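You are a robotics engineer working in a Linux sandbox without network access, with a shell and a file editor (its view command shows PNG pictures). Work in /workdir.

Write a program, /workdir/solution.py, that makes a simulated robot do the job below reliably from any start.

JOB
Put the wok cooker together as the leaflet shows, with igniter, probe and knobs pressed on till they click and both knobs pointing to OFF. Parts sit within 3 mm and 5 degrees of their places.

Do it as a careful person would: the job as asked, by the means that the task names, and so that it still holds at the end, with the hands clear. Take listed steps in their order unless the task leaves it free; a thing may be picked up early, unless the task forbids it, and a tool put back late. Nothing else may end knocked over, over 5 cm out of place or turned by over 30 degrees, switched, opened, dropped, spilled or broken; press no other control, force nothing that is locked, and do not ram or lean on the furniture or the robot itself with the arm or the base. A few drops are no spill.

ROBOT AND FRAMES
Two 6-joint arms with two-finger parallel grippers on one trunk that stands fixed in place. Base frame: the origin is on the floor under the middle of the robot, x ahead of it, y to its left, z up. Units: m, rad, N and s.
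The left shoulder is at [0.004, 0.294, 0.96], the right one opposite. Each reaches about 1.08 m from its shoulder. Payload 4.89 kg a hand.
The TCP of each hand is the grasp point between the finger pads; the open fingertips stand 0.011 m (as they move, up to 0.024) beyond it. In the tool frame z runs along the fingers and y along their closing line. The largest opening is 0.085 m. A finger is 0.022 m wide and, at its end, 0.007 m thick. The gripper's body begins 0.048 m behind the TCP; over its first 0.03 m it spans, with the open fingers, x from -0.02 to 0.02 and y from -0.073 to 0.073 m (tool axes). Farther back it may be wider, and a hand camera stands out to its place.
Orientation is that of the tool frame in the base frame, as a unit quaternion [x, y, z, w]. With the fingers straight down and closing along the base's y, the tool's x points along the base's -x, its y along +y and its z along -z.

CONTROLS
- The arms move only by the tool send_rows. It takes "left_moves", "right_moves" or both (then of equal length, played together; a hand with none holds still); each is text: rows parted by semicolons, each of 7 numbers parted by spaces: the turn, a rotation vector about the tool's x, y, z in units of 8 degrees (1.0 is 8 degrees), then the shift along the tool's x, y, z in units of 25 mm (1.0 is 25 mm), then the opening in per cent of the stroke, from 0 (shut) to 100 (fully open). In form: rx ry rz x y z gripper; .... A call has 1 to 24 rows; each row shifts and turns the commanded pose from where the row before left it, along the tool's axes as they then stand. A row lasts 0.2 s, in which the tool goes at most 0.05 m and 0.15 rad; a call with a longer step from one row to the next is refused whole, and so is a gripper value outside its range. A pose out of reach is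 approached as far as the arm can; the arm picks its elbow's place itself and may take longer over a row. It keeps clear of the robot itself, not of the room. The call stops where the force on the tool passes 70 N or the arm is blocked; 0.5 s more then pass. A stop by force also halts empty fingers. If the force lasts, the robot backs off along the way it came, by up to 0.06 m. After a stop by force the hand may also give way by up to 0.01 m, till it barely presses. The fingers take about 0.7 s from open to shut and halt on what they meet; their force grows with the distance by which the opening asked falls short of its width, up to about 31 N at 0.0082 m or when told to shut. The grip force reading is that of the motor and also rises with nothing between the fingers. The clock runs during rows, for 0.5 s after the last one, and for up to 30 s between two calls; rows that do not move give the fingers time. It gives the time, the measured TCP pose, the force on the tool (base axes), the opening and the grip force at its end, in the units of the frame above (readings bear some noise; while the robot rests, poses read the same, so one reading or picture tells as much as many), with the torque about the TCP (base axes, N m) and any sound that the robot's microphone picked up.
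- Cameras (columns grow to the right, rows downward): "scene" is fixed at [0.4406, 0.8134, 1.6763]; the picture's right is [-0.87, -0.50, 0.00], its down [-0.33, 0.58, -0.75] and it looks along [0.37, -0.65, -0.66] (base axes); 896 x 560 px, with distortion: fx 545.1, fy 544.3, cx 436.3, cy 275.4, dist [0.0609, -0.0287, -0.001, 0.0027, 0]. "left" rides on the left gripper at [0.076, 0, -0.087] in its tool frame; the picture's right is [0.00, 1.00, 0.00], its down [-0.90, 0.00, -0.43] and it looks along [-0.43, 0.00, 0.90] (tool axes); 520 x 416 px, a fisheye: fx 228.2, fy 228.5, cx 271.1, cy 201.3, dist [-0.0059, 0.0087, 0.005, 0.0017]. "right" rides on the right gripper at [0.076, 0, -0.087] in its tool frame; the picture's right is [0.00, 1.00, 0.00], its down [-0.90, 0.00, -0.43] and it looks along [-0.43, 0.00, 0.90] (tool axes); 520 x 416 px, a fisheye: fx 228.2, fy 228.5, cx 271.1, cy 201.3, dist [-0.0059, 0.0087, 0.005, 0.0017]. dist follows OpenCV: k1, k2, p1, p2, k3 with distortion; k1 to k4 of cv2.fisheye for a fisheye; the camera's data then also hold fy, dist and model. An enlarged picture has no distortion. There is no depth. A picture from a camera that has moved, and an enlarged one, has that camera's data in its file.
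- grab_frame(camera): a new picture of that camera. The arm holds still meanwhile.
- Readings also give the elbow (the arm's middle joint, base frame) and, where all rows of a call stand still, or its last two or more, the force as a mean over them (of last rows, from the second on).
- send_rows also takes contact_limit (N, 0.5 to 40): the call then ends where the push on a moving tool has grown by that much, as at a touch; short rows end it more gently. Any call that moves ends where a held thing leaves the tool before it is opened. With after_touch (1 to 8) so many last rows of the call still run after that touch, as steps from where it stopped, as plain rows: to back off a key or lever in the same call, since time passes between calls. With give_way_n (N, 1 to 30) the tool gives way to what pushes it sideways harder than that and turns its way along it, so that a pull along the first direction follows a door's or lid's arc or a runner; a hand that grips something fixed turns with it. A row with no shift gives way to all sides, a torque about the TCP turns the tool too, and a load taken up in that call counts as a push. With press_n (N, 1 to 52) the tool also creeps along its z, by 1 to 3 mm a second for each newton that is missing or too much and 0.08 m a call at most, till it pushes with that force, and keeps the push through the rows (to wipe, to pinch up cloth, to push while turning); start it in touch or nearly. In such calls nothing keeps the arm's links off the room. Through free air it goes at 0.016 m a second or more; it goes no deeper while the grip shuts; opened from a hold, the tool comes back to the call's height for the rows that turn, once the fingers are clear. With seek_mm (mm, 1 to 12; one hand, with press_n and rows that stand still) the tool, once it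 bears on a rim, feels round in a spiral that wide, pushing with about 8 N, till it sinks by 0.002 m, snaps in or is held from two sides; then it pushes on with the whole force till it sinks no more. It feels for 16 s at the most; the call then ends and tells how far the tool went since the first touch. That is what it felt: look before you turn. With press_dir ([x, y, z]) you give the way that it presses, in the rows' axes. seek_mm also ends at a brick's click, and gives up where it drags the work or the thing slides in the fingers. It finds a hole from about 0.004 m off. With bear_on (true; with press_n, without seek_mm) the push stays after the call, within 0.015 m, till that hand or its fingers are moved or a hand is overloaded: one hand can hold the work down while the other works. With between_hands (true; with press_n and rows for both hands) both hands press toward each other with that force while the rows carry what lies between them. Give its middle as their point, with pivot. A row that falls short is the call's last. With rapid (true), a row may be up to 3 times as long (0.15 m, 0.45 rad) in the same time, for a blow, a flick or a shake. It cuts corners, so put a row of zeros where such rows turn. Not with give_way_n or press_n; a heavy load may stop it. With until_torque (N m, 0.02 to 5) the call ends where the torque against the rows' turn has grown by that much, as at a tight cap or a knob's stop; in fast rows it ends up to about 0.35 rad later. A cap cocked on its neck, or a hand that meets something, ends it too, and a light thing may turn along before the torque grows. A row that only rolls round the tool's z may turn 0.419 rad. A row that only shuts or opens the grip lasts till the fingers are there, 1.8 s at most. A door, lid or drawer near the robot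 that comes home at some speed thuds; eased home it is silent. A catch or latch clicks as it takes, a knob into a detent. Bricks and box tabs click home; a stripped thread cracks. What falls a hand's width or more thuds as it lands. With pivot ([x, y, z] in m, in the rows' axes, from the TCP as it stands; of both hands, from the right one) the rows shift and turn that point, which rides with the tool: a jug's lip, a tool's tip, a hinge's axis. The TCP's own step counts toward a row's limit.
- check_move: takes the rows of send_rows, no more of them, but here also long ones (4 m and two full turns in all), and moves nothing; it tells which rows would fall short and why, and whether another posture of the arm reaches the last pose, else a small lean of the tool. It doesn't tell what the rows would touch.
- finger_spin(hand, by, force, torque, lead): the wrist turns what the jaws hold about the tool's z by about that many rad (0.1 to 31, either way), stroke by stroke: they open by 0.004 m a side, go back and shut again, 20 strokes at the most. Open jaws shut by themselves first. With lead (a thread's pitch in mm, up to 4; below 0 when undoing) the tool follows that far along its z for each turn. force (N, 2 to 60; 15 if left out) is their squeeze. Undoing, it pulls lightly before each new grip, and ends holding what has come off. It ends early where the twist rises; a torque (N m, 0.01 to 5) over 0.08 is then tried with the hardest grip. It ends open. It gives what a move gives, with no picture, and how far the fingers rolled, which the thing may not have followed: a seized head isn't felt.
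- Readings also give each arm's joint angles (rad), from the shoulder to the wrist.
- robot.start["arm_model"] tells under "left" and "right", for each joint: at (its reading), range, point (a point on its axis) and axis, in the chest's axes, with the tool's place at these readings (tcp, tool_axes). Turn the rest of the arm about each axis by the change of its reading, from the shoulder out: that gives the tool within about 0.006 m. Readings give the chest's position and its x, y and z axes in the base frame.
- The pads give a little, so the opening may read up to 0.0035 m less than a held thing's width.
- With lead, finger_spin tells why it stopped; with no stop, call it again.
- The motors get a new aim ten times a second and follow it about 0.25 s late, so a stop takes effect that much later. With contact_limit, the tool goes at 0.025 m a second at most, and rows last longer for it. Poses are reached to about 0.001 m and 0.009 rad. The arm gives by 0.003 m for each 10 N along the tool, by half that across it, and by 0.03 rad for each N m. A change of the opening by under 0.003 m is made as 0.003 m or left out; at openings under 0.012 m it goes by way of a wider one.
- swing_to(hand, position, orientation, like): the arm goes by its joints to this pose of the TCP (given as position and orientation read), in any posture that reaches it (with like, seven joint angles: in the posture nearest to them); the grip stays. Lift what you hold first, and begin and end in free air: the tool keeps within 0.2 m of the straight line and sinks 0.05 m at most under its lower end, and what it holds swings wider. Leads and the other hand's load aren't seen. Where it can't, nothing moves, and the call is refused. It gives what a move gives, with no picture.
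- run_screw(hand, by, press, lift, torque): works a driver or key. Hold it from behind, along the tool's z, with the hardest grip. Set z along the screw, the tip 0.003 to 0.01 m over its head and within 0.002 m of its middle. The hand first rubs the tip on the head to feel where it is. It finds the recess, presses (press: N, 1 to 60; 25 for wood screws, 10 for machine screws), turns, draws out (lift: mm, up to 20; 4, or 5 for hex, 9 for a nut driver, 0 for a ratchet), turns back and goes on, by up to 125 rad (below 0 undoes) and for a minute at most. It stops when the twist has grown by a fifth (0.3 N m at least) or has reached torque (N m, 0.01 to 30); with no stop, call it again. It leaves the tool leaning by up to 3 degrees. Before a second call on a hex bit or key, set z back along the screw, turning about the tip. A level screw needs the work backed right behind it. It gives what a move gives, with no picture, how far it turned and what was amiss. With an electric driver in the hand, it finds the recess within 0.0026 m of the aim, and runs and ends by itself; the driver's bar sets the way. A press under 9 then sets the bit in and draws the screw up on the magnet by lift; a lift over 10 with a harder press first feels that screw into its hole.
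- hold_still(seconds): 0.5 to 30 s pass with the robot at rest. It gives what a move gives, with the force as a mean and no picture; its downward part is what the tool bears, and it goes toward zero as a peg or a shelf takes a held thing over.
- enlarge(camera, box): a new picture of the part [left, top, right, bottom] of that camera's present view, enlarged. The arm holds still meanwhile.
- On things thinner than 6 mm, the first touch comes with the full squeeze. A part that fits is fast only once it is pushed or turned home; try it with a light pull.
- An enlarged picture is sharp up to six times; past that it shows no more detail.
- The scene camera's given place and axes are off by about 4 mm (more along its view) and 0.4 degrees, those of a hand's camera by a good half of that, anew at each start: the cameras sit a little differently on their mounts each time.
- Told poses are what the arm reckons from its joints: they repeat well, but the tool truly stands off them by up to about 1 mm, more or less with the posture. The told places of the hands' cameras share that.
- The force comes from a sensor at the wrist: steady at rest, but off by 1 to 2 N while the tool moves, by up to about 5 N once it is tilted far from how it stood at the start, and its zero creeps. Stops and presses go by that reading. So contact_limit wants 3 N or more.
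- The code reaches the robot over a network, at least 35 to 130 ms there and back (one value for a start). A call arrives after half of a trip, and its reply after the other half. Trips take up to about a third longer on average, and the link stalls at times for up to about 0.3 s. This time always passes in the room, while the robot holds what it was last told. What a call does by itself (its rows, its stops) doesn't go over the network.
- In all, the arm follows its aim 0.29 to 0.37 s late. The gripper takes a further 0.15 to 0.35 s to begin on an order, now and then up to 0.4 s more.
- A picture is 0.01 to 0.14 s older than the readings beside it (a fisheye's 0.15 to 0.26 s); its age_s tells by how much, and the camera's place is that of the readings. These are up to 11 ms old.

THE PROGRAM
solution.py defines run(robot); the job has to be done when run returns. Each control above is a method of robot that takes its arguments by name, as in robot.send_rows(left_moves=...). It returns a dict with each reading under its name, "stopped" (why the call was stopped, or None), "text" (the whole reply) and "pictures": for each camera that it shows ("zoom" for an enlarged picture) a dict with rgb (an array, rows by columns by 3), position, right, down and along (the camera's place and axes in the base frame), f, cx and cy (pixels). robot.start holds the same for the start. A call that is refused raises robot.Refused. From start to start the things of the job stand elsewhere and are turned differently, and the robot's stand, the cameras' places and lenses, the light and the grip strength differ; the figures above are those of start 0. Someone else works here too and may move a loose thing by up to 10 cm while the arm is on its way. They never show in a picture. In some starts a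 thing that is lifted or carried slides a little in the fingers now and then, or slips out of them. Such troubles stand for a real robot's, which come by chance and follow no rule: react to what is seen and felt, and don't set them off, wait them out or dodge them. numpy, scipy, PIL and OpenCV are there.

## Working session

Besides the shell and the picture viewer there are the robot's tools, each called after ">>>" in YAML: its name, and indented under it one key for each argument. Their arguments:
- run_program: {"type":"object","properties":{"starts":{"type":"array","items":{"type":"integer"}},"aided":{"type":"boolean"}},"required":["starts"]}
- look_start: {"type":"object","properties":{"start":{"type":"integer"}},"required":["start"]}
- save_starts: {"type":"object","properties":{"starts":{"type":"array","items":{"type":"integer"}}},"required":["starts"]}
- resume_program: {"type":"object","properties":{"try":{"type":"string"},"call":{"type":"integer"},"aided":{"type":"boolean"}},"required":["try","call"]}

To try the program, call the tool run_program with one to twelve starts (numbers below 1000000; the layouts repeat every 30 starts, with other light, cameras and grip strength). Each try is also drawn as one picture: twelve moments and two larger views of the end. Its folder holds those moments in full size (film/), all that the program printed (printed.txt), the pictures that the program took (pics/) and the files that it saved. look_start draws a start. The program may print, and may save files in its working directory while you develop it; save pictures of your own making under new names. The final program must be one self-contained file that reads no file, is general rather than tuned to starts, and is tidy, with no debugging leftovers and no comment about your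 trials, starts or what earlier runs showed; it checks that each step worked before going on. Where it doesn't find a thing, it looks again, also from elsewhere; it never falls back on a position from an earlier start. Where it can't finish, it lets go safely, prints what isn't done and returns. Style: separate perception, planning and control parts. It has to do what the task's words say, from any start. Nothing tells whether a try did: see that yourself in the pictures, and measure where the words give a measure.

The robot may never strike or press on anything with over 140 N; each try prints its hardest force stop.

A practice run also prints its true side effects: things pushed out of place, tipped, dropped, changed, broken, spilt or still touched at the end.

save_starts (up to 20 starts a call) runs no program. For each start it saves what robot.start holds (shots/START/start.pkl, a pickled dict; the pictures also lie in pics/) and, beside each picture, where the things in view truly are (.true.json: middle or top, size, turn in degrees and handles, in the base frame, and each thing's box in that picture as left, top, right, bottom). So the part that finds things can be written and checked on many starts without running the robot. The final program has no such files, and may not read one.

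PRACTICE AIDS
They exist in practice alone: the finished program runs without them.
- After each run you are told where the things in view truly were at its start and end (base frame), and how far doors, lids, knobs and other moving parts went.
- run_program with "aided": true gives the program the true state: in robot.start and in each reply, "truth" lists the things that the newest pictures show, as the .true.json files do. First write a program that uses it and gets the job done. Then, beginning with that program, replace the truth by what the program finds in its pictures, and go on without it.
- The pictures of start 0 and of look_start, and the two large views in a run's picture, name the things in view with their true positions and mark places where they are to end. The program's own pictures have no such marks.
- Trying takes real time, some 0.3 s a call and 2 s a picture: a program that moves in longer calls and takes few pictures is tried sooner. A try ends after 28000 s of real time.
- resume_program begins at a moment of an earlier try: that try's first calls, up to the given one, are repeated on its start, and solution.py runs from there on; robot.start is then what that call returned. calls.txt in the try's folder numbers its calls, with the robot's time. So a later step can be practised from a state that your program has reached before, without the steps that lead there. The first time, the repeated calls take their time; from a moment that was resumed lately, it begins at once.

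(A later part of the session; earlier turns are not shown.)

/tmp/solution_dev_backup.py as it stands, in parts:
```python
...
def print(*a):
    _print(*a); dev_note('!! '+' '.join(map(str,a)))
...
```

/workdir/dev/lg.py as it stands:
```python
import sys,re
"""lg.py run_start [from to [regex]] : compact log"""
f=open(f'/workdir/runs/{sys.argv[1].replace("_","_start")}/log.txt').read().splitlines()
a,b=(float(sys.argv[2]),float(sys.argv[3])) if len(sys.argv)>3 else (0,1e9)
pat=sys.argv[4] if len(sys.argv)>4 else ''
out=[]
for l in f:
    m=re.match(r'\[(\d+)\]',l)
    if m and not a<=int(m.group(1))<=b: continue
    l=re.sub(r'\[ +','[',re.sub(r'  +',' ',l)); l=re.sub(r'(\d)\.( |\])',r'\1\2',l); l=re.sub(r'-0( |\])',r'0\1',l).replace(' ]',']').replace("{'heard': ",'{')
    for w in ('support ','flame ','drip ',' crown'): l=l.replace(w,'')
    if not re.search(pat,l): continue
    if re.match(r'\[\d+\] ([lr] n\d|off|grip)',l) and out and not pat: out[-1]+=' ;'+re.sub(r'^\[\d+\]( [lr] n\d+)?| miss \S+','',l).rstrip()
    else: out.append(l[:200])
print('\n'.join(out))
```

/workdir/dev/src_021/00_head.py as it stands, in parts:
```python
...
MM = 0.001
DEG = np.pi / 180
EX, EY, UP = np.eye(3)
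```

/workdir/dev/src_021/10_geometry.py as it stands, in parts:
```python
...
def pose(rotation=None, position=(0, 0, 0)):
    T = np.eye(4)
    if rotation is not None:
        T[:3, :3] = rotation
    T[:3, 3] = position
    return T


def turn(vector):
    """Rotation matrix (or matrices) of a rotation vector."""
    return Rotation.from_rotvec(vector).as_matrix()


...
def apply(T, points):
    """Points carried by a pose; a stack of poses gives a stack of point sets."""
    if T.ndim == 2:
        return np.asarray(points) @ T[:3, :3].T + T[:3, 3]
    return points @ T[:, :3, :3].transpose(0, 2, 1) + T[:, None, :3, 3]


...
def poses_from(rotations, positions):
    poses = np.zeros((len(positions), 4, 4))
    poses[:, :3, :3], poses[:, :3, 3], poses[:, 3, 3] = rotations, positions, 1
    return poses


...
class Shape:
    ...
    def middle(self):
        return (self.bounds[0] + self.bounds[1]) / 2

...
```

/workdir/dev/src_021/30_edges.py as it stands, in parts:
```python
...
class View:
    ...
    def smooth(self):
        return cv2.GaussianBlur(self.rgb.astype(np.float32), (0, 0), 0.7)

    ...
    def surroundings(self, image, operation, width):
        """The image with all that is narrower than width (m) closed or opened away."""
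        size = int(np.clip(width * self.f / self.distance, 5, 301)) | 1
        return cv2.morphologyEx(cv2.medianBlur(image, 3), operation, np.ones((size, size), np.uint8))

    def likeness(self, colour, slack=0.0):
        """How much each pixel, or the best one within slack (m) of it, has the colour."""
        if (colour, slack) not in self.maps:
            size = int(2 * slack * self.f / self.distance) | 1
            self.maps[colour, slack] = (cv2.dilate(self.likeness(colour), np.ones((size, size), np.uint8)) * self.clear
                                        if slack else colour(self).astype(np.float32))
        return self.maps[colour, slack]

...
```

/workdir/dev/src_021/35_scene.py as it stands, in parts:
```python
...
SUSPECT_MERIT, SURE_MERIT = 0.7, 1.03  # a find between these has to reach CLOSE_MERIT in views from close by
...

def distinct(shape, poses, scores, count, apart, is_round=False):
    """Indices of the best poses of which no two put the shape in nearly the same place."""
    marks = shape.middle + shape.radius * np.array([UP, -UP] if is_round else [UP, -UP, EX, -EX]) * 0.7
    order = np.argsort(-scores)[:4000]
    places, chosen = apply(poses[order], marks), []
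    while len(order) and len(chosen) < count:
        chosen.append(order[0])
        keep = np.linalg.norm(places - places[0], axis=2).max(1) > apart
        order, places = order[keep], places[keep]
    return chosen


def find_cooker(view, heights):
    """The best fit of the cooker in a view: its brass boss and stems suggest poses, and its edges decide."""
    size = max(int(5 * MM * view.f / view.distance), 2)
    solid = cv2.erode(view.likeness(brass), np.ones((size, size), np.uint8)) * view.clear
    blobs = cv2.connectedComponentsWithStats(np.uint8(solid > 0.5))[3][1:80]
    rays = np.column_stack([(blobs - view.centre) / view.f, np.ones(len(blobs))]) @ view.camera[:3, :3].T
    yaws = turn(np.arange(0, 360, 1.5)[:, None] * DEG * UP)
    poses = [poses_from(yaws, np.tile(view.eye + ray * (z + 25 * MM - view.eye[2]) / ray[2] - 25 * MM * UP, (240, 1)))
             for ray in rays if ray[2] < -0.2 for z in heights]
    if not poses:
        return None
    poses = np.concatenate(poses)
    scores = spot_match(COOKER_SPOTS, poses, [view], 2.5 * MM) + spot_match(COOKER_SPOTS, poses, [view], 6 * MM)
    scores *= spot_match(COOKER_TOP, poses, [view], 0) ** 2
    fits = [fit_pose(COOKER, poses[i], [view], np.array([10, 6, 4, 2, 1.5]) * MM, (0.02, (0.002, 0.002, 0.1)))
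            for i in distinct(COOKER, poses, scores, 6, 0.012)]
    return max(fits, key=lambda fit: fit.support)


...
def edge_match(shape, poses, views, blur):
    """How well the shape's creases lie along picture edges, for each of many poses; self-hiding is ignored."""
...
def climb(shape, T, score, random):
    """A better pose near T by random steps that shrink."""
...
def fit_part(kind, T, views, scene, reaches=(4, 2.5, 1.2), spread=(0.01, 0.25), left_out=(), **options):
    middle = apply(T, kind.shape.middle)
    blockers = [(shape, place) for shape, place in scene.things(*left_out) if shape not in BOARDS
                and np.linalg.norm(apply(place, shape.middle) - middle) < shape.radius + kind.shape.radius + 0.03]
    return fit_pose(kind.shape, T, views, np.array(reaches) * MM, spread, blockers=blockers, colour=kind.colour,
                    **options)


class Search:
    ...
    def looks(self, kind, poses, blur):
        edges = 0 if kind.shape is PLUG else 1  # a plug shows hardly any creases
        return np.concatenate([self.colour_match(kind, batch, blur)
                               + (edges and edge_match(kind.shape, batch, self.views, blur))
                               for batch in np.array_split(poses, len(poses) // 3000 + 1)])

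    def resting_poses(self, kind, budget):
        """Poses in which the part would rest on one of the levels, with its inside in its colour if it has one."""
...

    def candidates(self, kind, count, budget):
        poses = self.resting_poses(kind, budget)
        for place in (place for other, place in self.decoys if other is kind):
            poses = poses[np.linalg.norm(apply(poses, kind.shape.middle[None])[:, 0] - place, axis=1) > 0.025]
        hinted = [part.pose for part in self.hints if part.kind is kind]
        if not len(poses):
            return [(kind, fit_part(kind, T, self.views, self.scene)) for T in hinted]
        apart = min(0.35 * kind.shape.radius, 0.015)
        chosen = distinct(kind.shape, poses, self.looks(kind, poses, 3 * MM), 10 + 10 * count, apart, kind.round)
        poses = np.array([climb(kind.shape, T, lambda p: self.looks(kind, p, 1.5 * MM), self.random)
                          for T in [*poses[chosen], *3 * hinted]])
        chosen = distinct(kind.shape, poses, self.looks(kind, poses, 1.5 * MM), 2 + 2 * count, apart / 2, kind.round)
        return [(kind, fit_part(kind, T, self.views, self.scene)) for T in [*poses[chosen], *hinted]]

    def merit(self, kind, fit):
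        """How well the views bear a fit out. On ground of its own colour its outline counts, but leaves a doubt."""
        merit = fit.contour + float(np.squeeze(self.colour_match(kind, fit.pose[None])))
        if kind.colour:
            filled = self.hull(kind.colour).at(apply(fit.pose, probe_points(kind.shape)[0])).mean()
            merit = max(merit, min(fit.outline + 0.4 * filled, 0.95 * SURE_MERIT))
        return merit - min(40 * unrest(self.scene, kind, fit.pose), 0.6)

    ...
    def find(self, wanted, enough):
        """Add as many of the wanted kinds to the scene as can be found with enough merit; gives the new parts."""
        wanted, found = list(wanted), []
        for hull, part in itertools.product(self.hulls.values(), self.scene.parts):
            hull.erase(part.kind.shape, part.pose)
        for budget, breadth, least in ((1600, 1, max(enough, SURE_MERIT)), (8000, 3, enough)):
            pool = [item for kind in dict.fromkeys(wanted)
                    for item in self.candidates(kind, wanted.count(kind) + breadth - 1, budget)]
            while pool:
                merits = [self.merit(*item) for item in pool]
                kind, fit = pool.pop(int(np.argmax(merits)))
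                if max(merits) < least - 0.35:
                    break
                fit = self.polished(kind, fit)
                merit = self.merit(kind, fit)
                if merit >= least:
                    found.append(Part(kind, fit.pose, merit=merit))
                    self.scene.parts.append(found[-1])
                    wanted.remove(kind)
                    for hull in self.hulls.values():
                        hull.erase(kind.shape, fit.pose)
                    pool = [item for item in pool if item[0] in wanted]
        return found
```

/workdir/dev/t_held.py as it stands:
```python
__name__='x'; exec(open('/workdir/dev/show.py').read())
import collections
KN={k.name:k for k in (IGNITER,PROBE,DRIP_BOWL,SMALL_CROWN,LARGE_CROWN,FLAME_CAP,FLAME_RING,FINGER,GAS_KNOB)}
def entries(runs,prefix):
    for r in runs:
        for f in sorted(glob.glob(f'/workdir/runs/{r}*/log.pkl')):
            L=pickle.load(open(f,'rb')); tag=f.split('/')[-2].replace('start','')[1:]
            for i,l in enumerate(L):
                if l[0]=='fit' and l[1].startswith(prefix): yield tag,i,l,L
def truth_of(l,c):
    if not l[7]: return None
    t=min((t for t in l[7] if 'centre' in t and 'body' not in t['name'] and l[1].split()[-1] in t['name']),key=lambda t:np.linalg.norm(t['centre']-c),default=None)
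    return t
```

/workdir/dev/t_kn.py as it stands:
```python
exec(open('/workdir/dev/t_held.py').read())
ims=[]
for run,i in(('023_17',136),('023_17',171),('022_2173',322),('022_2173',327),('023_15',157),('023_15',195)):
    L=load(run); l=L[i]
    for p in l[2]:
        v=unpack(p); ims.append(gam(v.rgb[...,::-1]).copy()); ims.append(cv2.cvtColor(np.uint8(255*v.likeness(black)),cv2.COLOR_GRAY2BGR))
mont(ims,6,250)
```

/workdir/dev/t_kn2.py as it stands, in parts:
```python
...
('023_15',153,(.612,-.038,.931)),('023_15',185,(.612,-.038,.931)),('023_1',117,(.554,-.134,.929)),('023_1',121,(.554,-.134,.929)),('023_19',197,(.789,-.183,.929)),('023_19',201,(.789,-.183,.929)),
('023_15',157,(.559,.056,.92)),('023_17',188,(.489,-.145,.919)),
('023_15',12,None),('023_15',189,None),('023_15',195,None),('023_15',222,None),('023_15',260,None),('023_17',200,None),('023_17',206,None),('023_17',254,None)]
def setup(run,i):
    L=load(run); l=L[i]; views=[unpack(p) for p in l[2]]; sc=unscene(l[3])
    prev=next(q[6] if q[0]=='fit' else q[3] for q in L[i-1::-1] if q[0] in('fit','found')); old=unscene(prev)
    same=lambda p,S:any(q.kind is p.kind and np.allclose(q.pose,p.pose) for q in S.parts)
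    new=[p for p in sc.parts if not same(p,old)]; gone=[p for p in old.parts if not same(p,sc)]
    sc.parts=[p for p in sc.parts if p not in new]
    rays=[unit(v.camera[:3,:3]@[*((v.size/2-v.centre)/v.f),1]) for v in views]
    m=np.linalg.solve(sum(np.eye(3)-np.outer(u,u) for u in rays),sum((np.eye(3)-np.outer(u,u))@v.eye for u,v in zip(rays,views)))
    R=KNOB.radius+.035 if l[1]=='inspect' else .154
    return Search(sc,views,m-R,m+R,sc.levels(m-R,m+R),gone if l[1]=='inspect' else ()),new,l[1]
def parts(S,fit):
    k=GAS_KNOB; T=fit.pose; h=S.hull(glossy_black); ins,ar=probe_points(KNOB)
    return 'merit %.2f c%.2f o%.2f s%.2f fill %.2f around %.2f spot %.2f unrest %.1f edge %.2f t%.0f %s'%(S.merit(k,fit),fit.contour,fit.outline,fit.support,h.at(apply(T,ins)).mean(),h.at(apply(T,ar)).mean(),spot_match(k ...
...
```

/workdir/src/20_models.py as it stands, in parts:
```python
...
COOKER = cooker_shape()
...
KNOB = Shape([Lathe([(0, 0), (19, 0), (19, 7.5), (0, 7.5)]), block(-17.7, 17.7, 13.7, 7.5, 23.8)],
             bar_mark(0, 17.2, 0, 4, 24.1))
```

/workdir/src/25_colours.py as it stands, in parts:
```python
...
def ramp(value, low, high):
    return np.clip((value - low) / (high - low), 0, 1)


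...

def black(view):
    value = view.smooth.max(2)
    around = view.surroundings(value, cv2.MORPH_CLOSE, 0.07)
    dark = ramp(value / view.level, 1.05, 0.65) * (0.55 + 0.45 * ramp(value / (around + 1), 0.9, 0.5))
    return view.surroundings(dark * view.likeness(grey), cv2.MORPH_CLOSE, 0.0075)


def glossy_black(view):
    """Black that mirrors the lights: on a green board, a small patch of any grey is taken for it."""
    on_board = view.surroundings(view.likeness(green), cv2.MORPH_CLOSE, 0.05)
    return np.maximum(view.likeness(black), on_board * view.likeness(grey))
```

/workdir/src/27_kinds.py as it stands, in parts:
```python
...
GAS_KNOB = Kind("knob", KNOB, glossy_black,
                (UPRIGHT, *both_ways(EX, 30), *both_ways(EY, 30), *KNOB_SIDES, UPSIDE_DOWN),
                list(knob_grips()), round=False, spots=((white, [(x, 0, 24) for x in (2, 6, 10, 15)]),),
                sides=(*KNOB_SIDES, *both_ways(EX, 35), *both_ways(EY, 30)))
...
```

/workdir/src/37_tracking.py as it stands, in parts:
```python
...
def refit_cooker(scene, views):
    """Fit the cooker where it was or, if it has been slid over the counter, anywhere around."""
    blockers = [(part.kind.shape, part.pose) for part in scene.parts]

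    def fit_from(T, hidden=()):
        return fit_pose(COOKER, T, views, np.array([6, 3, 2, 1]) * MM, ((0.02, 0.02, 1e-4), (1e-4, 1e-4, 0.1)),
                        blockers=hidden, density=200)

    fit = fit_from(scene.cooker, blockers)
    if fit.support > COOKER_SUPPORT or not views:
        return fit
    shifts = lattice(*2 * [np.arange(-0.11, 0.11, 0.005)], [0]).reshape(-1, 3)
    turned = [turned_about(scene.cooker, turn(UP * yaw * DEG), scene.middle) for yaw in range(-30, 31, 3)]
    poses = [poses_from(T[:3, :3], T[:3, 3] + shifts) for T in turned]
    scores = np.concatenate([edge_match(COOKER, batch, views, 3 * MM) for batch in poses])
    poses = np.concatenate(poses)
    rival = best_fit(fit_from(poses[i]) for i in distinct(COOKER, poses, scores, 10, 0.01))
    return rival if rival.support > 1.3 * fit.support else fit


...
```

>>> run_program:
  starts: [15,17,2,8]
  aided: true

```text
start 15: the program ran to its end; ended at 425 s after 233 calls; force stops 0; side effects: none; picture: runs/024_start15/film.png
truly, at the start (base frame, m): wok cooker body middle [0.765, 0.235, 0.945], turned -90.0 degrees; drip bowl middle [0.738, 0.656, 0.92], turned -71.0 degrees; large grey crown middle [0.718, 0.457, 0.922], turned -90.0 degrees; small brass crown middle [0.557, 0.405, 0.923], turned -142.0 degrees; black flame ring middle [0.706, -0.002, 0.918], turned -93.0 degrees; black flame cap middle [0.593, -0.09, 0.92], turned -93.0 degrees; wok support finger middle [0.745, -0.144, 0.944], turned -48.0 degrees; wok support finger middle [0.665, -0.216, 0.944], turned -94.0 degrees; wok support finger middle [0.631, -0.198, 0.944], turned -93.0 degrees; wok support finger middle [0.577, -0.195, 0.944], turned -93.0 degrees; white igniter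 middle [0.569, 0.672, 0.919], turned -164.0 degrees; copper flame probe middle [0.634, 0.427, 0.919], turned 141.0 degrees; black gas knob middle [0.559, 0.056, 0.92], turned 25.0 degrees; black gas knob middle [0.592, -0.02, 0.924], turned -93.0 degrees
truly, at the end (base frame, m): wok cooker body middle [0.765, 0.235, 0.945], turned -90.0 degrees; drip bowl middle [0.738, 0.656, 0.92], turned -71.0 degrees; large grey crown middle [0.718, 0.457, 0.922], turned -90.0 degrees; small brass crown middle [0.781, 0.235, 0.99], turned 165.0 degrees; black flame ring middle [0.706, -0.002, 0.918], turned -93.0 degrees; black flame cap middle [0.781, 0.234, 1.002], turned 93.0 degrees; wok support finger middle [0.745, -0.144, 0.944], turned -48.0 degrees; wok support finger middle [0.665, -0.216, 0.944], turned -94.0 degrees; wok support finger middle [0.631, -0.198, 0.944], turned -93.0 degrees; wok support finger middle [0.577, -0.195, 0.944], turned -93.0 degrees; white igniter middle [0.57, 0.668, 0.919], turned -77.0 degrees; copper flame probe middle [0.631, 0.424, 0.919], turned -131.0 degrees; black gas knob middle [0.629, 0.195, 0.974], turned -90.0 degrees; black gas knob middle [0.629, 0.275, 0.974], turned -90.0 degrees; small drying board middle [0.664, -0.097, 0.906], turned -93.0 degrees; large drying board middle [0.67, 0.562, 0.906], turned -90.0 degrees
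truly, parts that move: left pan cupboard door turns from 0 (shut) to 94 (open) degrees: 0 at the start, 0 to 0 on the way, 0 at the end; top drawer unit drawer slides from 0 (shut) to 475 (open) mm: 0 at the start, 0 to 0 on the way, 0 at the end; right pan cupboard door turns from 0 (shut) to 94 (open) degrees: 0 at the start, 0 to 0 on the way, 0 at the end
brass crown recovered: True
flame cap recovered: True
knob recovered: True
knob recovered: True
clock 425 real 498 cpu 56

start 17: the program ran to its end; ended at 553 s after 273 calls; force stops 0; side effects: none; picture: runs/024_start17/film.png
truly, at the start (base frame, m): wok cooker body middle [0.715, 0.185, 0.945], turned -90.0 degrees; drip bowl middle [0.677, 0.583, 0.92], turned -79.0 degrees; large grey crown middle [0.668, 0.407, 0.922], turned -90.0 degrees; small brass crown middle [0.576, 0.347, 0.923], turned 74.0 degrees; black flame ring middle [0.678, -0.09, 0.918], turned 18.0 degrees; black flame cap middle [0.554, -0.145, 0.92], turned 34.0 degrees; wok support finger middle [0.67, -0.302, 0.944], turned 22.0 degrees; wok support finger middle [0.671, 0.022, 0.944], turned -11.0 degrees; wok support finger middle [0.578, -0.238, 0.944], turned -90.0 degrees; wok support finger middle [0.525, -0.27, 0.944], turned -77.0 degrees; white igniter middle [0.48, 0.446, 0.907], turned 26.0 degrees; copper flame probe middle [0.542, 0.405, 0.919], turned -38.0 degrees; black gas knob middle [0.489, -0.145, 0.92], turned -5.0 degrees; black gas knob middle [0.528, -0.062, 0.924], turned -90.0 degrees; small drying board middle [0.605, -0.135, 0.906], turned -90.0 degrees
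truly, at the end (base frame, m): wok cooker body middle [0.715, 0.185, 0.945], turned -90.0 degrees; drip bowl middle [0.677, 0.583, 0.92], turned -79.0 degrees; large grey crown middle [0.668, 0.407, 0.922], turned -90.0 degrees; small brass crown middle [0.731, 0.184, 0.99], turned 95.0 degrees; black flame ring middle [0.678, -0.09, 0.918], turned 18.0 degrees; black flame cap middle [0.731, 0.184, 1.002], turned 21.0 degrees; wok support finger middle [0.67, -0.302, 0.944], turned 22.0 degrees; wok support finger middle [0.671, 0.022, 0.944], turned -11.0 degrees; wok support finger middle [0.578, -0.238, 0.944], turned -90.0 degrees; wok support finger middle [0.525, -0.27, 0.944], turned -77.0 degrees; white igniter middle [0.48, 0.446, 0.907], turned 26.0 degrees; copper flame probe middle [0.542, 0.405, 0.919], turned -38.0 degrees; black gas knob middle [0.579, 0.225, 0.974], turned -90.0 degrees; black gas knob middle [0.579, 0.145, 0.974], turned -91.0 degrees; small drying board middle [0.605, -0.135, 0.906], turned -90.0 degrees; large drying board middle [0.62, 0.512, 0.906], turned -90.0 degrees
truly, parts that move: top drawer unit drawer slides from 0 (shut) to 475 (open) mm: 0 at the start, 0 to 0 on the way, 0 at the end
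brass crown recovered: True
flame cap recovered: True
knob recovered: True
knob recovered: True
clock 553 real 617 cpu 67

start 2: the program ran to its end; ended at 409 s after 215 calls; force stops 0; side effects: none; picture: runs/024_start2/film.png
truly, at the start (base frame, m): wok cooker body middle [0.715, 0.035, 0.945], turned -90.0 degrees; drip bowl middle [0.717, 0.468, 0.92], turned 45.0 degrees; large grey crown middle [0.662, 0.259, 0.922], turned -94.0 degrees; small brass crown middle [0.563, 0.226, 0.923], turned -88.0 degrees; black flame ring middle [0.703, -0.216, 0.918], turned 35.0 degrees; black flame cap middle [0.533, -0.282, 0.92], turned -90.0 degrees; wok support finger middle [0.708, -0.45, 0.944], turned 180.0 degrees; wok support finger middle [0.613, -0.385, 0.944], turned -74.0 degrees; wok support finger middle [0.562, -0.409, 0.944], turned -89.0 degrees; wok support finger middle [0.524, -0.388, 0.944], turned -90.0 degrees; white igniter middle [0.487, 0.195, 0.907], turned -18.0 degrees; copper flame probe middle [0.515, 0.274, 0.919], turned -167.0 degrees; black gas knob middle [0.511, -0.136, 0.924], turned -106.0 degrees; black gas knob middle [0.528, -0.212, 0.924], turned -90.0 degrees; small drying board middle [0.605, -0.285, 0.906], turned -90.0 degrees; large drying board middle [0.633, 0.364, 0.906], turned -88.0 degrees
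truly, at the end (base frame, m): wok cooker body middle [0.715, 0.035, 0.945], turned -90.0 degrees; drip bowl middle [0.717, 0.468, 0.92], turned 45.0 degrees; large grey crown middle [0.662, 0.259, 0.922], turned -94.0 degrees; small brass crown middle [0.731, 0.035, 0.99], turned -124.0 degrees; black flame ring middle [0.703, -0.216, 0.918], turned 35.0 degrees; black flame cap middle [0.732, 0.035, 1.002], turned -19.0 degrees; wok support finger middle [0.708, -0.45, 0.944], turned 180.0 degrees; wok support finger middle [0.613, -0.385, 0.944], turned -74.0 degrees; wok support finger middle [0.562, -0.409, 0.944], turned -89.0 degrees; wok support finger middle [0.524, -0.388, 0.944], turned -90.0 degrees; white igniter middle [0.487, 0.195, 0.907], turned -18.0 degrees; copper flame probe middle [0.515, 0.271, 0.918], turned -80.0 degrees; black gas knob middle [0.579, 0.075, 0.974], turned -90.0 degrees; black gas knob middle [0.579, -0.005, 0.974], turned -90.0 degrees; small drying board middle [0.605, -0.285, 0.906], turned -90.0 degrees; large drying board middle [0.633, 0.364, 0.906], turned -88.0 degrees
truly, parts that move: right pan cupboard door turns from 0 (shut) to 94 (open) degrees: 0 at the start, 0 to 0 on the way, 0 at the end
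brass crown recovered: True
flame cap recovered: True
knob recovered: True
knob recovered: True
clock 409 real 479 cpu 53

start 8: the program ran to its end; ended at 1575 s after 598 calls; force stops 0; side effects: none; picture: runs/024_start8/film.png
truly, at the start (base frame, m): wok cooker body middle [0.897, 0.233, 0.945], turned -91.0 degrees; drip bowl middle [0.926, 0.629, 0.92], turned 98.0 degrees; large grey crown middle [0.894, 0.454, 0.922], turned -93.0 degrees; small brass crown middle [0.741, 0.443, 0.923], turned -125.0 degrees; black flame ring middle [0.842, 0.008, 0.918], turned -90.0 degrees; black flame cap middle [0.734, -0.087, 0.92], turned -90.0 degrees; wok support finger middle [0.857, -0.194, 0.944], turned -6.0 degrees; wok support finger middle [0.835, -0.114, 0.944], turned -105.0 degrees; wok support finger middle [0.779, -0.193, 0.944], turned -90.0 degrees; wok support finger middle [0.725, -0.193, 0.944], turned -90.0 degrees; white igniter middle [0.775, 0.545, 0.919], turned -69.0 degrees; copper flame probe middle [0.764, 0.577, 0.919], turned 143.0 degrees; black gas knob middle [0.729, 0.053, 0.924], turned -90.0 degrees; black gas knob middle [0.729, -0.017, 0.924], turned -90.0 degrees
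truly, at the end (base frame, m): wok cooker body middle [0.897, 0.233, 0.945], turned -91.0 degrees; drip bowl middle [0.926, 0.629, 0.92], turned 98.0 degrees; large grey crown middle [0.894, 0.454, 0.922], turned -93.0 degrees; small brass crown middle [0.914, 0.233, 0.99], turned -107.0 degrees; black flame ring middle [0.842, 0.008, 0.918], turned -90.0 degrees; black flame cap middle [0.914, 0.233, 1.002], turned -40.0 degrees; wok support finger middle [0.857, -0.194, 0.944], turned -6.0 degrees; wok support finger middle [0.835, -0.114, 0.944], turned -105.0 degrees; wok support finger middle [0.779, -0.193, 0.944], turned -90.0 degrees; wok support finger middle [0.725, -0.193, 0.944], turned -90.0 degrees; white igniter middle [0.779, 0.547, 0.919], turned 20.0 degrees; copper flame probe middle [0.767, 0.581, 0.919], turned 52.0 degrees; black gas knob middle [0.762, 0.275, 0.974], turned -91.0 degrees; black gas knob middle [0.753, -0.025, 0.931], turned -30.0 degrees; large drying board middle [0.851, 0.561, 0.906], turned -93.0 degrees; cooker leaflet middle [1.177, 0.513, 1.033], turned -89.0 degrees
truly, parts that move: left pan cupboard door turns from 0 (shut) to 94 (open) degrees: 0 at the start, 0 to 0 on the way, 0 at the end; top drawer unit drawer slides from 0 (shut) to 475 (open) mm: 0 at the start, 0 to 0 on the way, 0 at the end; right pan cupboard door turns from 0 (shut) to 94 (open) degrees: 0 at the start, 0 to 0 on the way, 0 at the end
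brass crown recovered: True
flame cap recovered: True
Trouble: the knob is not as it was seen.
knob recovered: True
Not found: knob.
knob recovered: False
clock 1574 real 2059 cpu 653
```

```bash
cd /workdir && python3 dev/lg.py 024_8 0 900 'knob|comb|inspect|!!' | cut -c1-150 | sed -n 12,70p; grep -n 'top_settled\|tip_settled\|fit_seated' dev/mock.py
```

```text
[319] #144 pick knob: c0.39 s0.39 n300 mv[2.4 -0.1 1.5] tn[-0.2 -0.5 0.8] | [-0.8 -0.3 0.6] t0
[332] #150 held knob: c0.79 s0.78 n222 mv[-1.5 -2.6 0.6] tn[2.6 -1.3 -0.2] | [1.4 -0.2 2.5] t91
[352] #160 comb: 
[367] #165 comb: knob 0.95 [0.971 0.148 0.976] t153
[393] #169 inspect: 
[423] #174 comb: knob 0.88 [0.824 0.153 0.985] t77
[452] #178 inspect: 
[482] #182 inspect: 
[516] #187 comb: 
[542] #191 comb: 
[557] #195 comb: 
[581] #200 comb: knob 0.96 [0.844 -0.127 0.929] t97
[593] #204 inspect: 
[606] #208 comb: 
[623] #213 comb: 
[635] #217 comb: 
[654] #221 comb: 
[666] #225 comb: 
[666] == knob left cost 0.0 tilt 0/0 gap 7 grip 0
[676] #227 pick knob: c0.06 s0.09 n302 mv[6.1 -1.5 -0.1] tn[0.2 0 -1.3] | [16.6 -29.1 2.3] t0
[683] #231 inspect: knob 1.67 [0.75 0.023 0.922] t0
[683] !! Trouble: the knob is not as it was seen.
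[688] == knob left cost 0.0 tilt 0/0 gap 7 grip 0
[691] #235 pick knob: c0.45 s0.46 n302 mv[0.4 0 0.6] tn[-0.2 -0.2 -0.4] | [-0.2 0.1 1.4] t0
[702] #241 held knob: c0.83 s0.81 n207 mv[-0.3 -0.1 -4.7] tn[0 -1 0.2] | [-0.9 0.5 2.2] t0
[722] #256 check knob: c0.66 s0.63 n674 mv[0.2 0.1 -0.7] tn[0 -0.2 -0.5] | [0.1 0.2 1.9] t0
[722] !! knob recovered: True
[737] #263 comb: knob 0.94 [0.978 0.146 0.973] t150
[764] #267 inspect: 
[795] #272 comb: knob 0.72 [0.76 0.267 0.984] t44
[823] #276 inspect: 
[860] #281 comb: knob 0.70 [0.977 0.322 0.98] t180
[884] #285 inspect: 
```

```bash
cd /workdir && python3 dev/lg.py 024_8 300 353 | cut -c1-200;  python3 dev/show.py 024_8 160 263 231 s400 c3
```

```text
[303] l n12 9 miss 5.7 F[0 2 8] w38.4  ; off [0.2 -0.3 0.7] ; off [0.2 -0.3 0.7] ; off [0.2 -0.3 0.7] ; F[0 2 1] w45.6 ; F[0 1 0] w45.6
[312] #141 cooker check: c0.00 s0.00 n0 mv[0 0 0] tn[0 0 0] | [0.8 -0.1 1] t0
[312] #142 check cap: c0.92 s0.85 n314 mv[0.9 -0.6 0.2] tn[0 -0.1 0] | [0.1 0.7 0.9] t0
[312] !! cap recovered: True
[312] == knob >> left cost 1.4 tilt 48/47 gap 7 grip 16
[319] #144 pick knob: c0.39 s0.39 n300 mv[2.4 -0.1 1.5] tn[-0.2 -0.5 0.8] | [-0.8 -0.3 0.6] t0 ; grip 13.7 reads 14.0
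[332] #150 held knob: c0.79 s0.78 n222 mv[-1.5 -2.6 0.6] tn[2.6 -1.3 -0.2] | [1.4 -0.2 2.5] t91 ; 4 F[0 1 1] w14.0 touch
[343] #156 follow: c0.52 s0.60 n573 mv[-1.6 0.8 0] tn[0 0 0] | [2.4 -0.9 1.1] t0
[352] #160 comb: 
```

View /tmp/m.png

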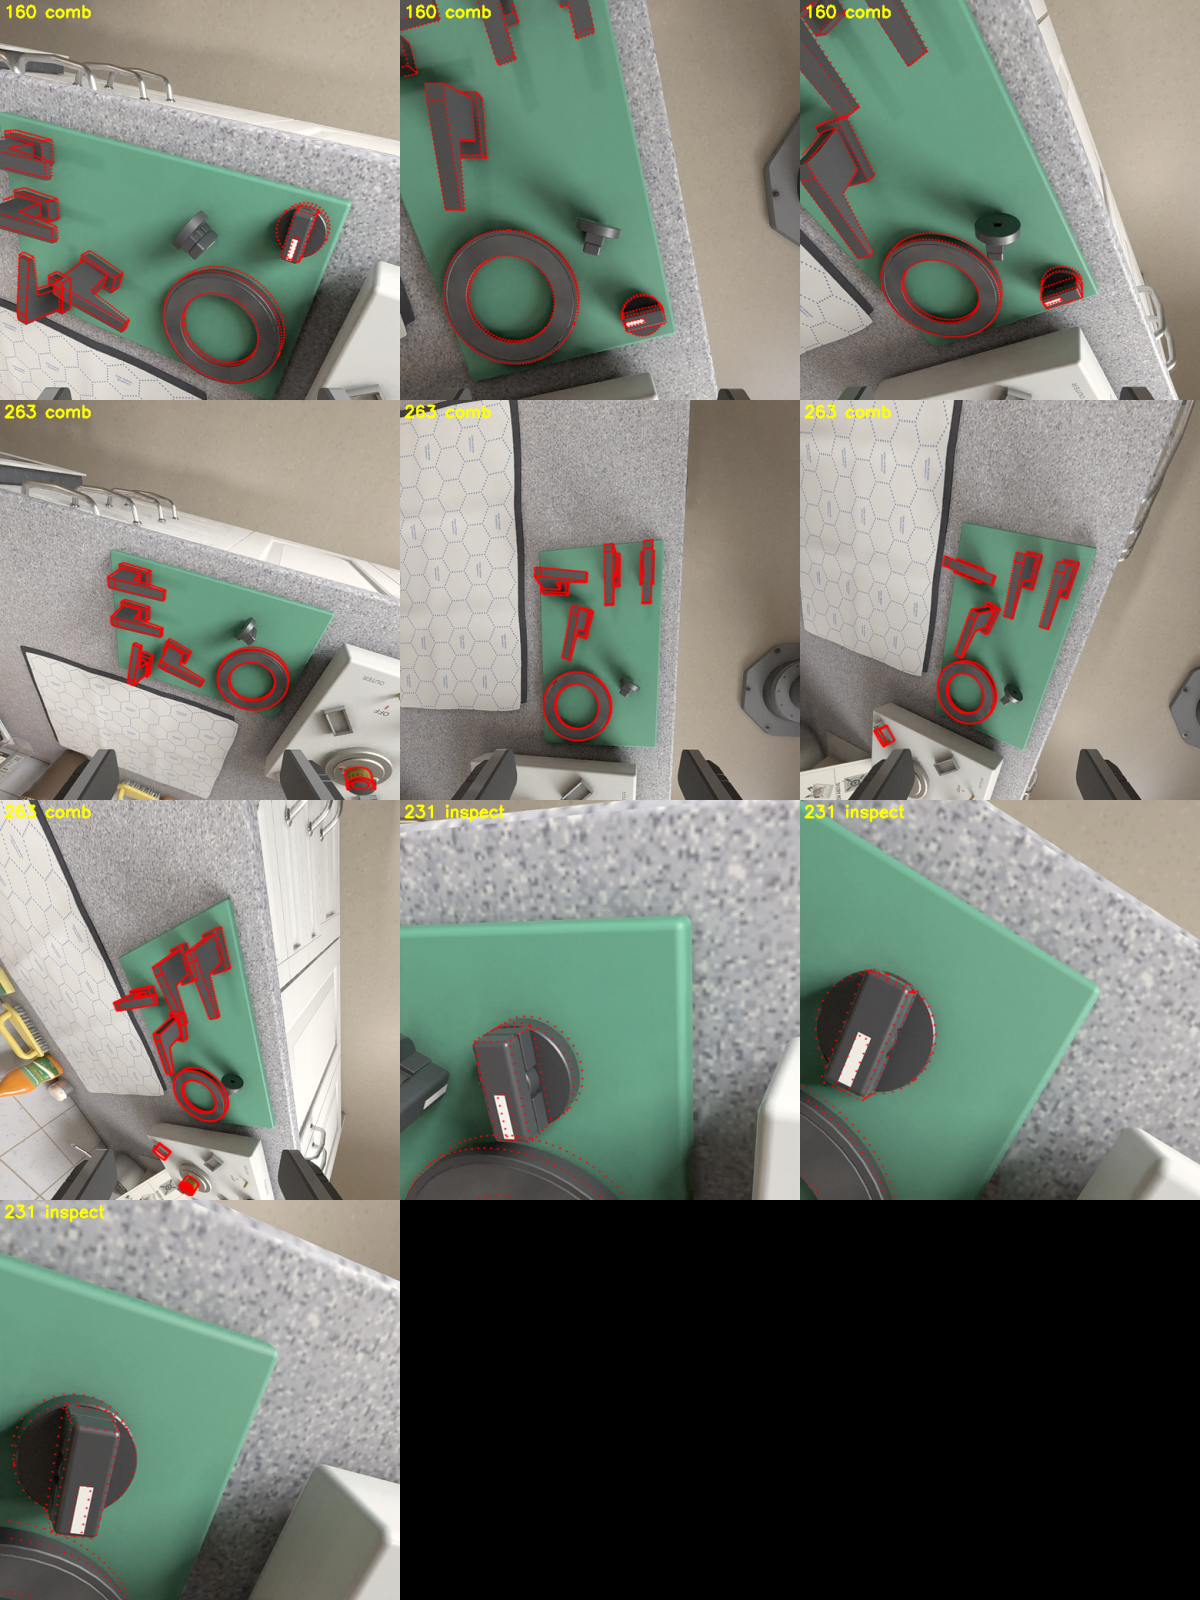

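```bash
cd /workdir && cat > dev/t_kn3.py <<'EOF'
exec(open('/workdir/dev/t_kn2.py').read())
for run,i,c in (('024_8',160,(.753,-.025,.931)),('024_8',263,(.753,-.025,.931))):
    S,new,what=setup(run,i)
    if i==263: S.low-=.13; S.high+=.13
    Rs=np.concatenate([turn(np.outer(np.arange(36),UP)*10*DEG)@turn(np.array(r)*DEG) for r in GAS_KNOB.rests])
    P=poses_from(Rs,np.array(c)-Rs@KNOB.middle); e=edge_match(KNOB,P,S.views,2*MM)
    fits=[fit_part(GAS_KNOB,P[k],S.views,S.scene) for k in np.argsort(-e)[:12]]; f=max(fits,key=lambda f:f.outline+f.support)
    print(run,i,what,'TRUE ',parts(S,f),'looks',S.looks(GAS_KNOB,f.pose[None],3*MM),S.looks(GAS_KNOB,f.pose[None],1.5*MM),S.levels)
    for budget,br in((1600,1),(8000,3)):
        R=S.resting_poses(GAS_KNOB,budget); mid=apply(R,KNOB.middle[None])[:,0]; near=np.linalg.norm(mid-c,axis=1)<.01
        lk=S.looks(GAS_KNOB,R,3*MM); print(len(R),near.sum(),lk[near].max(initial=-9),np.sort(lk)[::-1][[0,10,50,200]])
        for k,g in S.candidates(GAS_KNOB,br,budget): print('   ',parts(S,g))
EOF
python3 dev/t_kn3.py
```

```text
024_8 160 comb TRUE  merit 1.09 c0.50 o0.61 s0.47 fill 0.60 around 0.02 spot 0.26 unrest 0.0 edge 0.30 t94 [ 0.752 -0.025  0.929] looks [0.81097201] [0.88658322] [np.float64(0.8989738913862768), np.float64(0.9109738913862768)]
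31680 396 0.7486895498107462 [1.37912857 0.90814401 0.82737318 0.76983084]
    merit -0.23 c0.49 o0.59 s0.43 fill 0.00 around 0.16 spot 1.00 unrest 0.0 edge 0.74 t2 [0.728 0.053 0.923]
    merit -0.99 c0.20 o0.28 s0.23 fill 0.14 around 0.13 spot 1.00 unrest 3.0 edge 0.57 t21 [0.726 0.049 0.926]
    merit -0.91 c0.18 o0.27 s0.19 fill 0.36 around 0.09 spot 0.92 unrest 4.2 edge 0.44 t45 [0.727 0.047 0.932]
    merit 0.15 c0.19 o0.28 s0.18 fill 0.39 around 0.08 spot 0.92 unrest 4.3 edge 0.43 t45 [0.726 0.046 0.932]
112332 1023 0.7486895498107462 [1.37912857 0.90814401 0.8277779  0.77160007]
    merit -0.99 c0.22 o0.33 s0.21 fill 0.20 around 0.11 spot 0.83 unrest 4.3 edge 0.55 t40 [0.727 0.048 0.928]
    merit -1.00 c0.18 o0.28 s0.23 fill 0.20 around 0.13 spot 1.00 unrest 3.9 edge 0.60 t25 [0.728 0.048 0.927]
    merit -0.35 c0.45 o0.52 s0.37 fill 0.00 around 0.16 spot 1.00 unrest 1.8 edge 0.70 t3 [0.728 0.053 0.924]
    merit 0.00 c0.14 o0.28 s0.15 fill 0.54 around 0.21 spot 0.33 unrest 0.1 edge 0.47 t111 [ 0.875 -0.027  0.928]
    merit 0.41 c0.21 o0.35 s0.19 fill 0.81 around 0.24 spot 0.00 unrest 3.0 edge 0.19 t132 [0.872 0.094 0.91 ]
    merit 0.40 c0.21 o0.34 s0.19 fill 0.80 around 0.24 spot 0.00 unrest 2.2 edge 0.18 t126 [0.873 0.094 0.908]
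    merit 0.23 c0.17 o0.27 s0.18 fill 0.93 around 0.43 spot 0.00 unrest 0.0 edge 0.21 t112 [0.807 0.094 0.914]
    merit -0.07 c0.14 o0.25 s0.15 fill 0.79 around 0.33 spot 0.00 unrest 3.4 edge 0.15 t141 [0.874 0.093 0.916]
024_8 263 comb TRUE  merit 0.85 c0.46 o0.61 s0.45 fill 0.40 around 0.01 spot 0.12 unrest 0.0 edge 0.25 t94 [ 0.751 -0.025  0.93 ] looks [0.62126571] [0.64016016] [np.float64(0.8989738913862768), np.float64(0.9109738913862768)]
31680 36 0.5633781853363599 [0.93994367 0.87775919 0.80425631 0.74696159]
    merit 0.48 c0.26 o0.35 s0.25 fill 0.93 around 0.48 spot 0.00 unrest 0.6 edge 0.29 t125 [0.804 0.092 0.914]
    merit 0.79 c0.31 o0.43 s0.28 fill 0.95 around 0.52 spot 0.00 unrest 0.0 edge 0.29 t123 [0.783 0.092 0.915]
    merit 0.82 c0.32 o0.43 s0.30 fill 0.96 around 0.50 spot 0.00 unrest 0.0 edge 0.27 t123 [0.789 0.092 0.915]
    merit 0.70 c0.30 o0.41 s0.28 fill 0.94 around 0.51 spot 0.00 unrest 0.0 edge 0.27 t126 [0.79  0.092 0.915]
159840 163 0.5801389050789368 [0.93994367 0.8953943  0.84212983 0.7784934 ]
    merit -0.11 c0.30 o0.41 s0.26 fill 0.36 around 0.12 spot 0.28 unrest 13.5 edge 0.51 t124 [ 0.937 -0.093  0.902]
    merit -0.06 c0.28 o0.41 s0.26 fill 0.34 around 0.11 spot 0.20 unrest 12.2 edge 0.51 t130 [ 0.936 -0.081  0.901]
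    merit 0.47 c0.27 o0.41 s0.26 fill 0.50 around 0.19 spot 0.08 unrest 0.5 edge 0.51 t132 [ 0.93  -0.059  0.91 ]
    merit 0.18 c0.26 o0.36 s0.24 fill 0.45 around 0.24 spot 0.05 unrest 2.8 edge 0.51 t133 [ 0.93  -0.043  0.913]
    merit -0.03 c0.30 o0.40 s0.25 fill 0.43 around 0.15 spot 0.09 unrest 12.3 edge 0.44 t125 [ 0.939 -0.03   0.903]
    merit -0.02 c0.32 o0.42 s0.27 fill 0.33 around 0.12 spot 0.15 unrest 12.4 edge 0.41 t125 [ 0.938 -0.073  0.9  ]
    merit 0.85 c0.32 o0.45 s0.29 fill 0.93 around 0.48 spot 0.00 unrest 0.4 edge 0.31 t124 [0.78  0.092 0.914]
    merit -0.11 c0.26 o0.34 s0.24 fill 0.51 around 0.17 spot 0.10 unrest 10.4 edge 0.43 t127 [ 0.933 -0.259  0.906]
```

```bash
cd /workdir && python3 - <<'EOF'
p='src/35_scene.py'; s=open(p).read()
old=s[s.index('    def candidates(self'):s.index('    def merit(self')]
new='''    def refined(self, kind, poses, count):
        """The best few of some poses, each once it has been improved."""
        poses = np.array([climb(kind.shape, T, lambda p: self.looks(kind, p, 1.5 * MM), self.random) for T in poses])
        return list(poses[distinct(kind.shape, poses, self.looks(kind, poses, 1.5 * MM), count, 0.5, kind.round)])

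    def candidates(self, kind, count, budget, rounds):
        """Fits at the likeliest places for some parts of a kind; each further round leaves out the places tried."""
        poses, hinted = self.resting_poses(kind, budget), [part.pose for part in self.hints if part.kind is kind]
        middles, finalists = apply(poses, kind.shape.middle[None])[:, 0], []
        scores = self.looks(kind, poses, 3 * MM) if len(poses) else np.zeros(0)
        barred = [(place, 0.025) for other, place in self.decoys if other is kind]
        barred += [(part.middle, 0.014) for part in self.scene.parts if part.kind is kind]
        for _ in range(rounds):
            for place, radius in barred:
                keep = np.linalg.norm(middles - place, axis=1) > radius
                poses, middles, scores = poses[keep], middles[keep], scores[keep]
            if len(poses):
                chosen = poses[distinct(kind.shape, poses, scores, 10 + 10 * count, 1, kind.round)]
                best = self.refined(kind, [*chosen, *3 * hinted * (not finalists)], 2 + 2 * count)
                barred = [(apply(T, kind.shape.middle), 0.025) for T in best]
                finalists += best
        return [(kind, fit_part(kind, T, self.views, self.scene)) for T in finalists + hinted]

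'''
s=s.replace(old,new)
s=s.replace('''def distinct(shape, poses, scores, count, apart, is_round=False):
    """Indices of the best poses of which no two put the shape in nearly the same place."""
''','''def distinct(shape, poses, scores, count, spacing, is_round=False):
    """Indices of the best poses of which no two put the shape in nearly the same place."""
    apart = spacing * min(0.35 * shape.radius, 0.015)
''')
s=s.replace("distinct(COOKER, poses, scores, 6, 0.012)","distinct(COOKER, poses, scores, 6, 0.8)")
s=s.replace('''        for budget, breadth, least in ((1600, 1, max(enough, SURE_MERIT)), (8000, 3, enough)):
            pool = [item for kind in dict.fromkeys(wanted)
                    for item in self.candidates(kind, wanted.count(kind) + breadth - 1, budget)]''','''        for spare, budget, rounds, least in ((0, 1600, 1, max(enough, SURE_MERIT)), (2, 8000, 4, enough)):
            pool = [item for kind in dict.fromkeys(wanted)
                    for item in self.candidates(kind, wanted.count(kind) + spare, budget, rounds)]''')
open(p,'w').write(s)
p='src/37_tracking.py'; s=open(p).read()
s=s.replace("distinct(COOKER, poses, scores, 10, 0.01)","distinct(COOKER, poses, scores, 10, 0.67)"); open(p,'w').write(s)
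p='src/25_colours.py'; s=open(p).read()
old=s[s.index('def black(view)'):]
new='''def shade(view):
    """Brightness as a share of that of the surroundings."""
    value = view.smooth.max(2)
    return value / (view.surroundings(value, cv2.MORPH_CLOSE, 0.07) + 1)


def black(view):
    dark = ramp(view.smooth.max(2) / view.level, 1.05, 0.65) * (0.55 + 0.45 * ramp(view.likeness(shade), 0.9, 0.5))
    return view.surroundings(dark * view.likeness(grey), cv2.MORPH_CLOSE, 0.0075)


def glossy_black(view):
    """Black that mirrors the lights or a board: on a board, any grey and the deepest green are taken for it."""
    on_board = view.surroundings(view.likeness(green), cv2.MORPH_CLOSE, 0.05)
    mirrored = np.maximum(view.likeness(grey), ramp(view.likeness(shade), 0.42, 0.3))
    return np.maximum(view.likeness(black), on_board * mirrored)


'''
s=s.replace(old,new); open(p,'w').write(s)
p='dev/t_kn2.py'; s=open(p).read()
s=s.replace("('023_15',157,(.559","('024_8',160,(.753,-.025,.931)),('024_8',263,(.753,-.025,.931)),('023_15',157,(.559").replace("R=KNOB.radius+.035 if l[1]=='inspect' else .154","R=KNOB.radius+.035 if l[1]=='inspect' else .154 if len(views)<4 else .28")
open(p,'w').write(s)
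EOF
grep -n "shade" src/*.py | grep -v 25_col; python3 dev/build.py; python3 dev/t_kn2.py | cut -c1-170; sed -i "s/(('023_17',136),.*)):/(('023_17',136),('024_8',160),('023_1',121),('024_8',231),('023_15',157)):/; s/likeness(black)/likeness(glossy_black)/" dev/t_kn.py; python3 dev/t_kn.py
```

```text
src/37_tracking.py:45:        shade = np.log(view.sample(view.smooth, pixels)[:, 0] + 20)
src/37_tracking.py:46:        total += abs(np.sum(facing * (shade - ndimage.uniform_filter1d(shade, 10, mode="wrap")) * np.exp(18j * angles)))
built 2575
023_17 136 inspect TRUE  merit 1.44 c0.53 o0.63 s0.50 fill 0.97 around 0.07 spot 0.08 unrest 0.0 edge 0.41 t90 [ 0.551 -0.076  0.929]
023_17 136 inspect   got merit 1.43 c0.52 o0.62 s0.49 fill 0.97 around 0.06 spot 0.08 unrest 0.0 edge 0.42 t90 [ 0.551 -0.076  0.929] 1.44 1s
023_17 152 inspect TRUE  merit 1.38 c0.58 o0.68 s0.53 fill 0.98 around 0.22 spot 0.07 unrest 0.0 edge 0.49 t180 [ 0.548 -0.076  0.922]
023_17 152 inspect   got merit 1.38 c0.56 o0.63 s0.53 fill 0.97 around 0.18 spot 0.09 unrest 0.0 edge 0.53 t180 [ 0.548 -0.076  0.922] 1.37 1s
023_17 171 comb TRUE  merit 1.30 c0.52 o0.59 s0.50 fill 0.97 around 0.23 spot 0.19 unrest 0.0 edge 0.50 t127 [ 0.549 -0.076  0.922]
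023_17 171 comb   got merit 1.34 c0.51 o0.59 s0.49 fill 0.99 around 0.21 spot 0.24 unrest 0.0 edge 0.44 t127 [ 0.549 -0.075  0.922] 1.34 1s
022_2173 322 comb TRUE  merit 0.46 c0.38 o0.46 s0.28 fill 0.33 around 0.07 spot 0.00 unrest 3.5 edge 0.31 t38 [ 0.556 -0.247  0.923]
022_2173 327 inspect TRUE  merit 1.29 c0.44 o0.56 s0.42 fill 0.93 around 0.10 spot 0.18 unrest 0.0 edge 0.37 t127 [ 0.555 -0.247  0.923]
022_2173 327 inspect   got merit 1.24 c0.43 o0.55 s0.42 fill 0.91 around 0.12 spot 0.00 unrest 0.0 edge 0.43 t127 [ 0.556 -0.247  0.923] 1.25 1s
023_15 153 comb TRUE  merit 1.37 c0.51 o0.61 s0.46 fill 0.94 around 0.10 spot 0.00 unrest 0.0 edge 0.31 t93 [ 0.612 -0.038  0.929]
023_15 153 comb   got merit 1.06 c0.41 o0.59 s0.40 fill 0.40 around 0.19 spot 1.00 unrest 0.0 edge 0.65 t33 [0.559 0.057 0.919] 1.07 2s
023_15 185 comb TRUE  merit 0.73 c0.67 o0.73 s0.57 fill 0.00 around 0.00 spot 0.00 unrest 0.0 edge 0.03 t96 [ 0.611 -0.041  0.931]
023_15 185 comb   got merit 0.67 c0.27 o0.38 s0.27 fill 0.93 around 0.38 spot 0.02 unrest 0.2 edge 0.32 t114 [ 0.79  -0.038  0.913] 0.60 8s
023_1 117 comb TRUE  merit 1.17 c0.46 o0.55 s0.43 fill 0.76 around 0.08 spot 0.00 unrest 0.0 edge 0.28 t92 [ 0.554 -0.134  0.928]
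023_1 117 comb   got merit 1.18 c0.46 o0.55 s0.42 fill 0.78 around 0.08 spot 0.04 unrest 0.0 edge 0.29 t92 [ 0.554 -0.134  0.929] 1.18 1s
023_1 121 inspect TRUE  merit 0.99 c0.32 o0.52 s0.33 fill 0.74 around 0.08 spot 0.14 unrest 0.0 edge 0.34 t93 [ 0.554 -0.134  0.929]
023_1 121 inspect   got merit 0.99 c0.32 o0.53 s0.33 fill 0.73 around 0.08 spot 0.14 unrest 0.0 edge 0.34 t93 [ 0.554 -0.134  0.929] 0.99 4s
023_19 197 comb TRUE  merit 1.43 c0.59 o0.67 s0.51 fill 0.90 around 0.07 spot 0.59 unrest 0.0 edge 0.35 t94 [ 0.789 -0.183  0.929]
023_19 197 comb   got merit 1.43 c0.59 o0.67 s0.51 fill 0.90 around 0.07 spot 0.59 unrest 0.0 edge 0.35 t94 [ 0.789 -0.183  0.929] 1.43 3s
023_19 201 inspect TRUE  merit 1.39 c0.52 o0.68 s0.49 fill 0.93 around 0.08 spot 0.53 unrest 0.0 edge 0.46 t93 [ 0.789 -0.183  0.929]
023_19 201 inspect   got merit 1.38 c0.51 o0.68 s0.49 fill 0.93 around 0.08 spot 0.58 unrest 0.0 edge 0.46 t93 [ 0.789 -0.183  0.929] 1.39 1s
024_8 160 comb TRUE  merit 1.44 c0.51 o0.61 s0.48 fill 0.97 around 0.05 spot 0.26 unrest 0.0 edge 0.30 t94 [ 0.752 -0.025  0.929]
024_8 160 comb   got merit 1.44 c0.51 o0.61 s0.48 fill 0.97 around 0.05 spot 0.26 unrest 0.0 edge 0.30 t94 [ 0.752 -0.025  0.929] 1.45 2s
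024_8 263 comb TRUE  merit 1.41 c0.55 o0.61 s0.52 fill 0.92 around 0.08 spot 0.12 unrest 0.0 edge 0.24 t94 [ 0.751 -0.025  0.93 ]
024_8 263 comb   got merit 1.41 c0.55 o0.61 s0.52 fill 0.92 around 0.08 spot 0.12 unrest 0.0 edge 0.24 t94 [ 0.751 -0.025  0.93 ] 1.41 4s
023_15 157 inspect TRUE  merit 1.03 c0.35 o0.61 s0.36 fill 0.58 around 0.38 spot 1.00 unrest 0.0 edge 0.85 t32 [0.559 0.056 0.92 ]
023_15 157 inspect   got merit 1.02 c0.35 o0.61 s0.36 fill 0.57 around 0.37 spot 1.00 unrest 0.0 edge 0.85 t33 [0.559 0.056 0.92 ] 1.02 5s
023_17 188 inspect TRUE  merit 1.40 c0.38 o0.64 s0.38 fill 0.88 around 0.31 spot 1.00 unrest 0.0 edge 0.85 t28 [ 0.489 -0.145  0.919]
023_17 188 inspect   got merit 1.40 c0.37 o0.64 s0.39 fill 0.88 around 0.31 spot 1.00 unrest 0.0 edge 0.86 t28 [ 0.489 -0.145  0.919] 1.40 1s
023_17 206 inspect   got merit 0.59 c0.43 o0.47 s0.32 fill 0.58 around 0.29 spot 1.00 unrest 14.8 edge 0.48 t72 [ 0.745 -0.089  0.903] 0.63 5s
```

```bash
cd /workdir && sed -i 's/        shade = np.log(view.sample(view.smooth, pixels)\[:, 0\] + 20)/        red = np.log(view.sample(view.smooth, pixels)[:, 0] + 20)/; s/facing \* (shade - ndimage.uniform_filter1d(shade, 10/facing * (red - ndimage.uniform_filter1d(red, 10/' src/37_tracking.py && grep -n "fit_pose\|G\[" dev/mock.py | head; (python3 dev/t_refind.py left,right,inspect,comb 014 015 022_3 > /tmp/r1.txt 2>&1 &) ; timeout 575 python3 dev/t_refind.py left,right,inspect,comb 021 > /tmp/r2.txt 2>&1; wc -l /tmp/r1.txt /tmp/r2.txt; cat /tmp/r1.txt /tmp/r2.txt | grep -v 'NEW \[\] LOST \[\]' | cut -c1-230
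```

```text
34:_fp=fit_pose
35:def fit_pose(shape,T,*a,**k):
  103 /tmp/r1.txt
  125 /tmp/r2.txt
  228 total
014_11 92 inspect 0s min 1.11 NEW ['crown 1.11 [0.689 0.418 0.922]'] LOST []
021_2138 45 inspect 0s min 0.00 NEW [] LOST ['probe 0.00 [0.809 0.629 0.919]']
```

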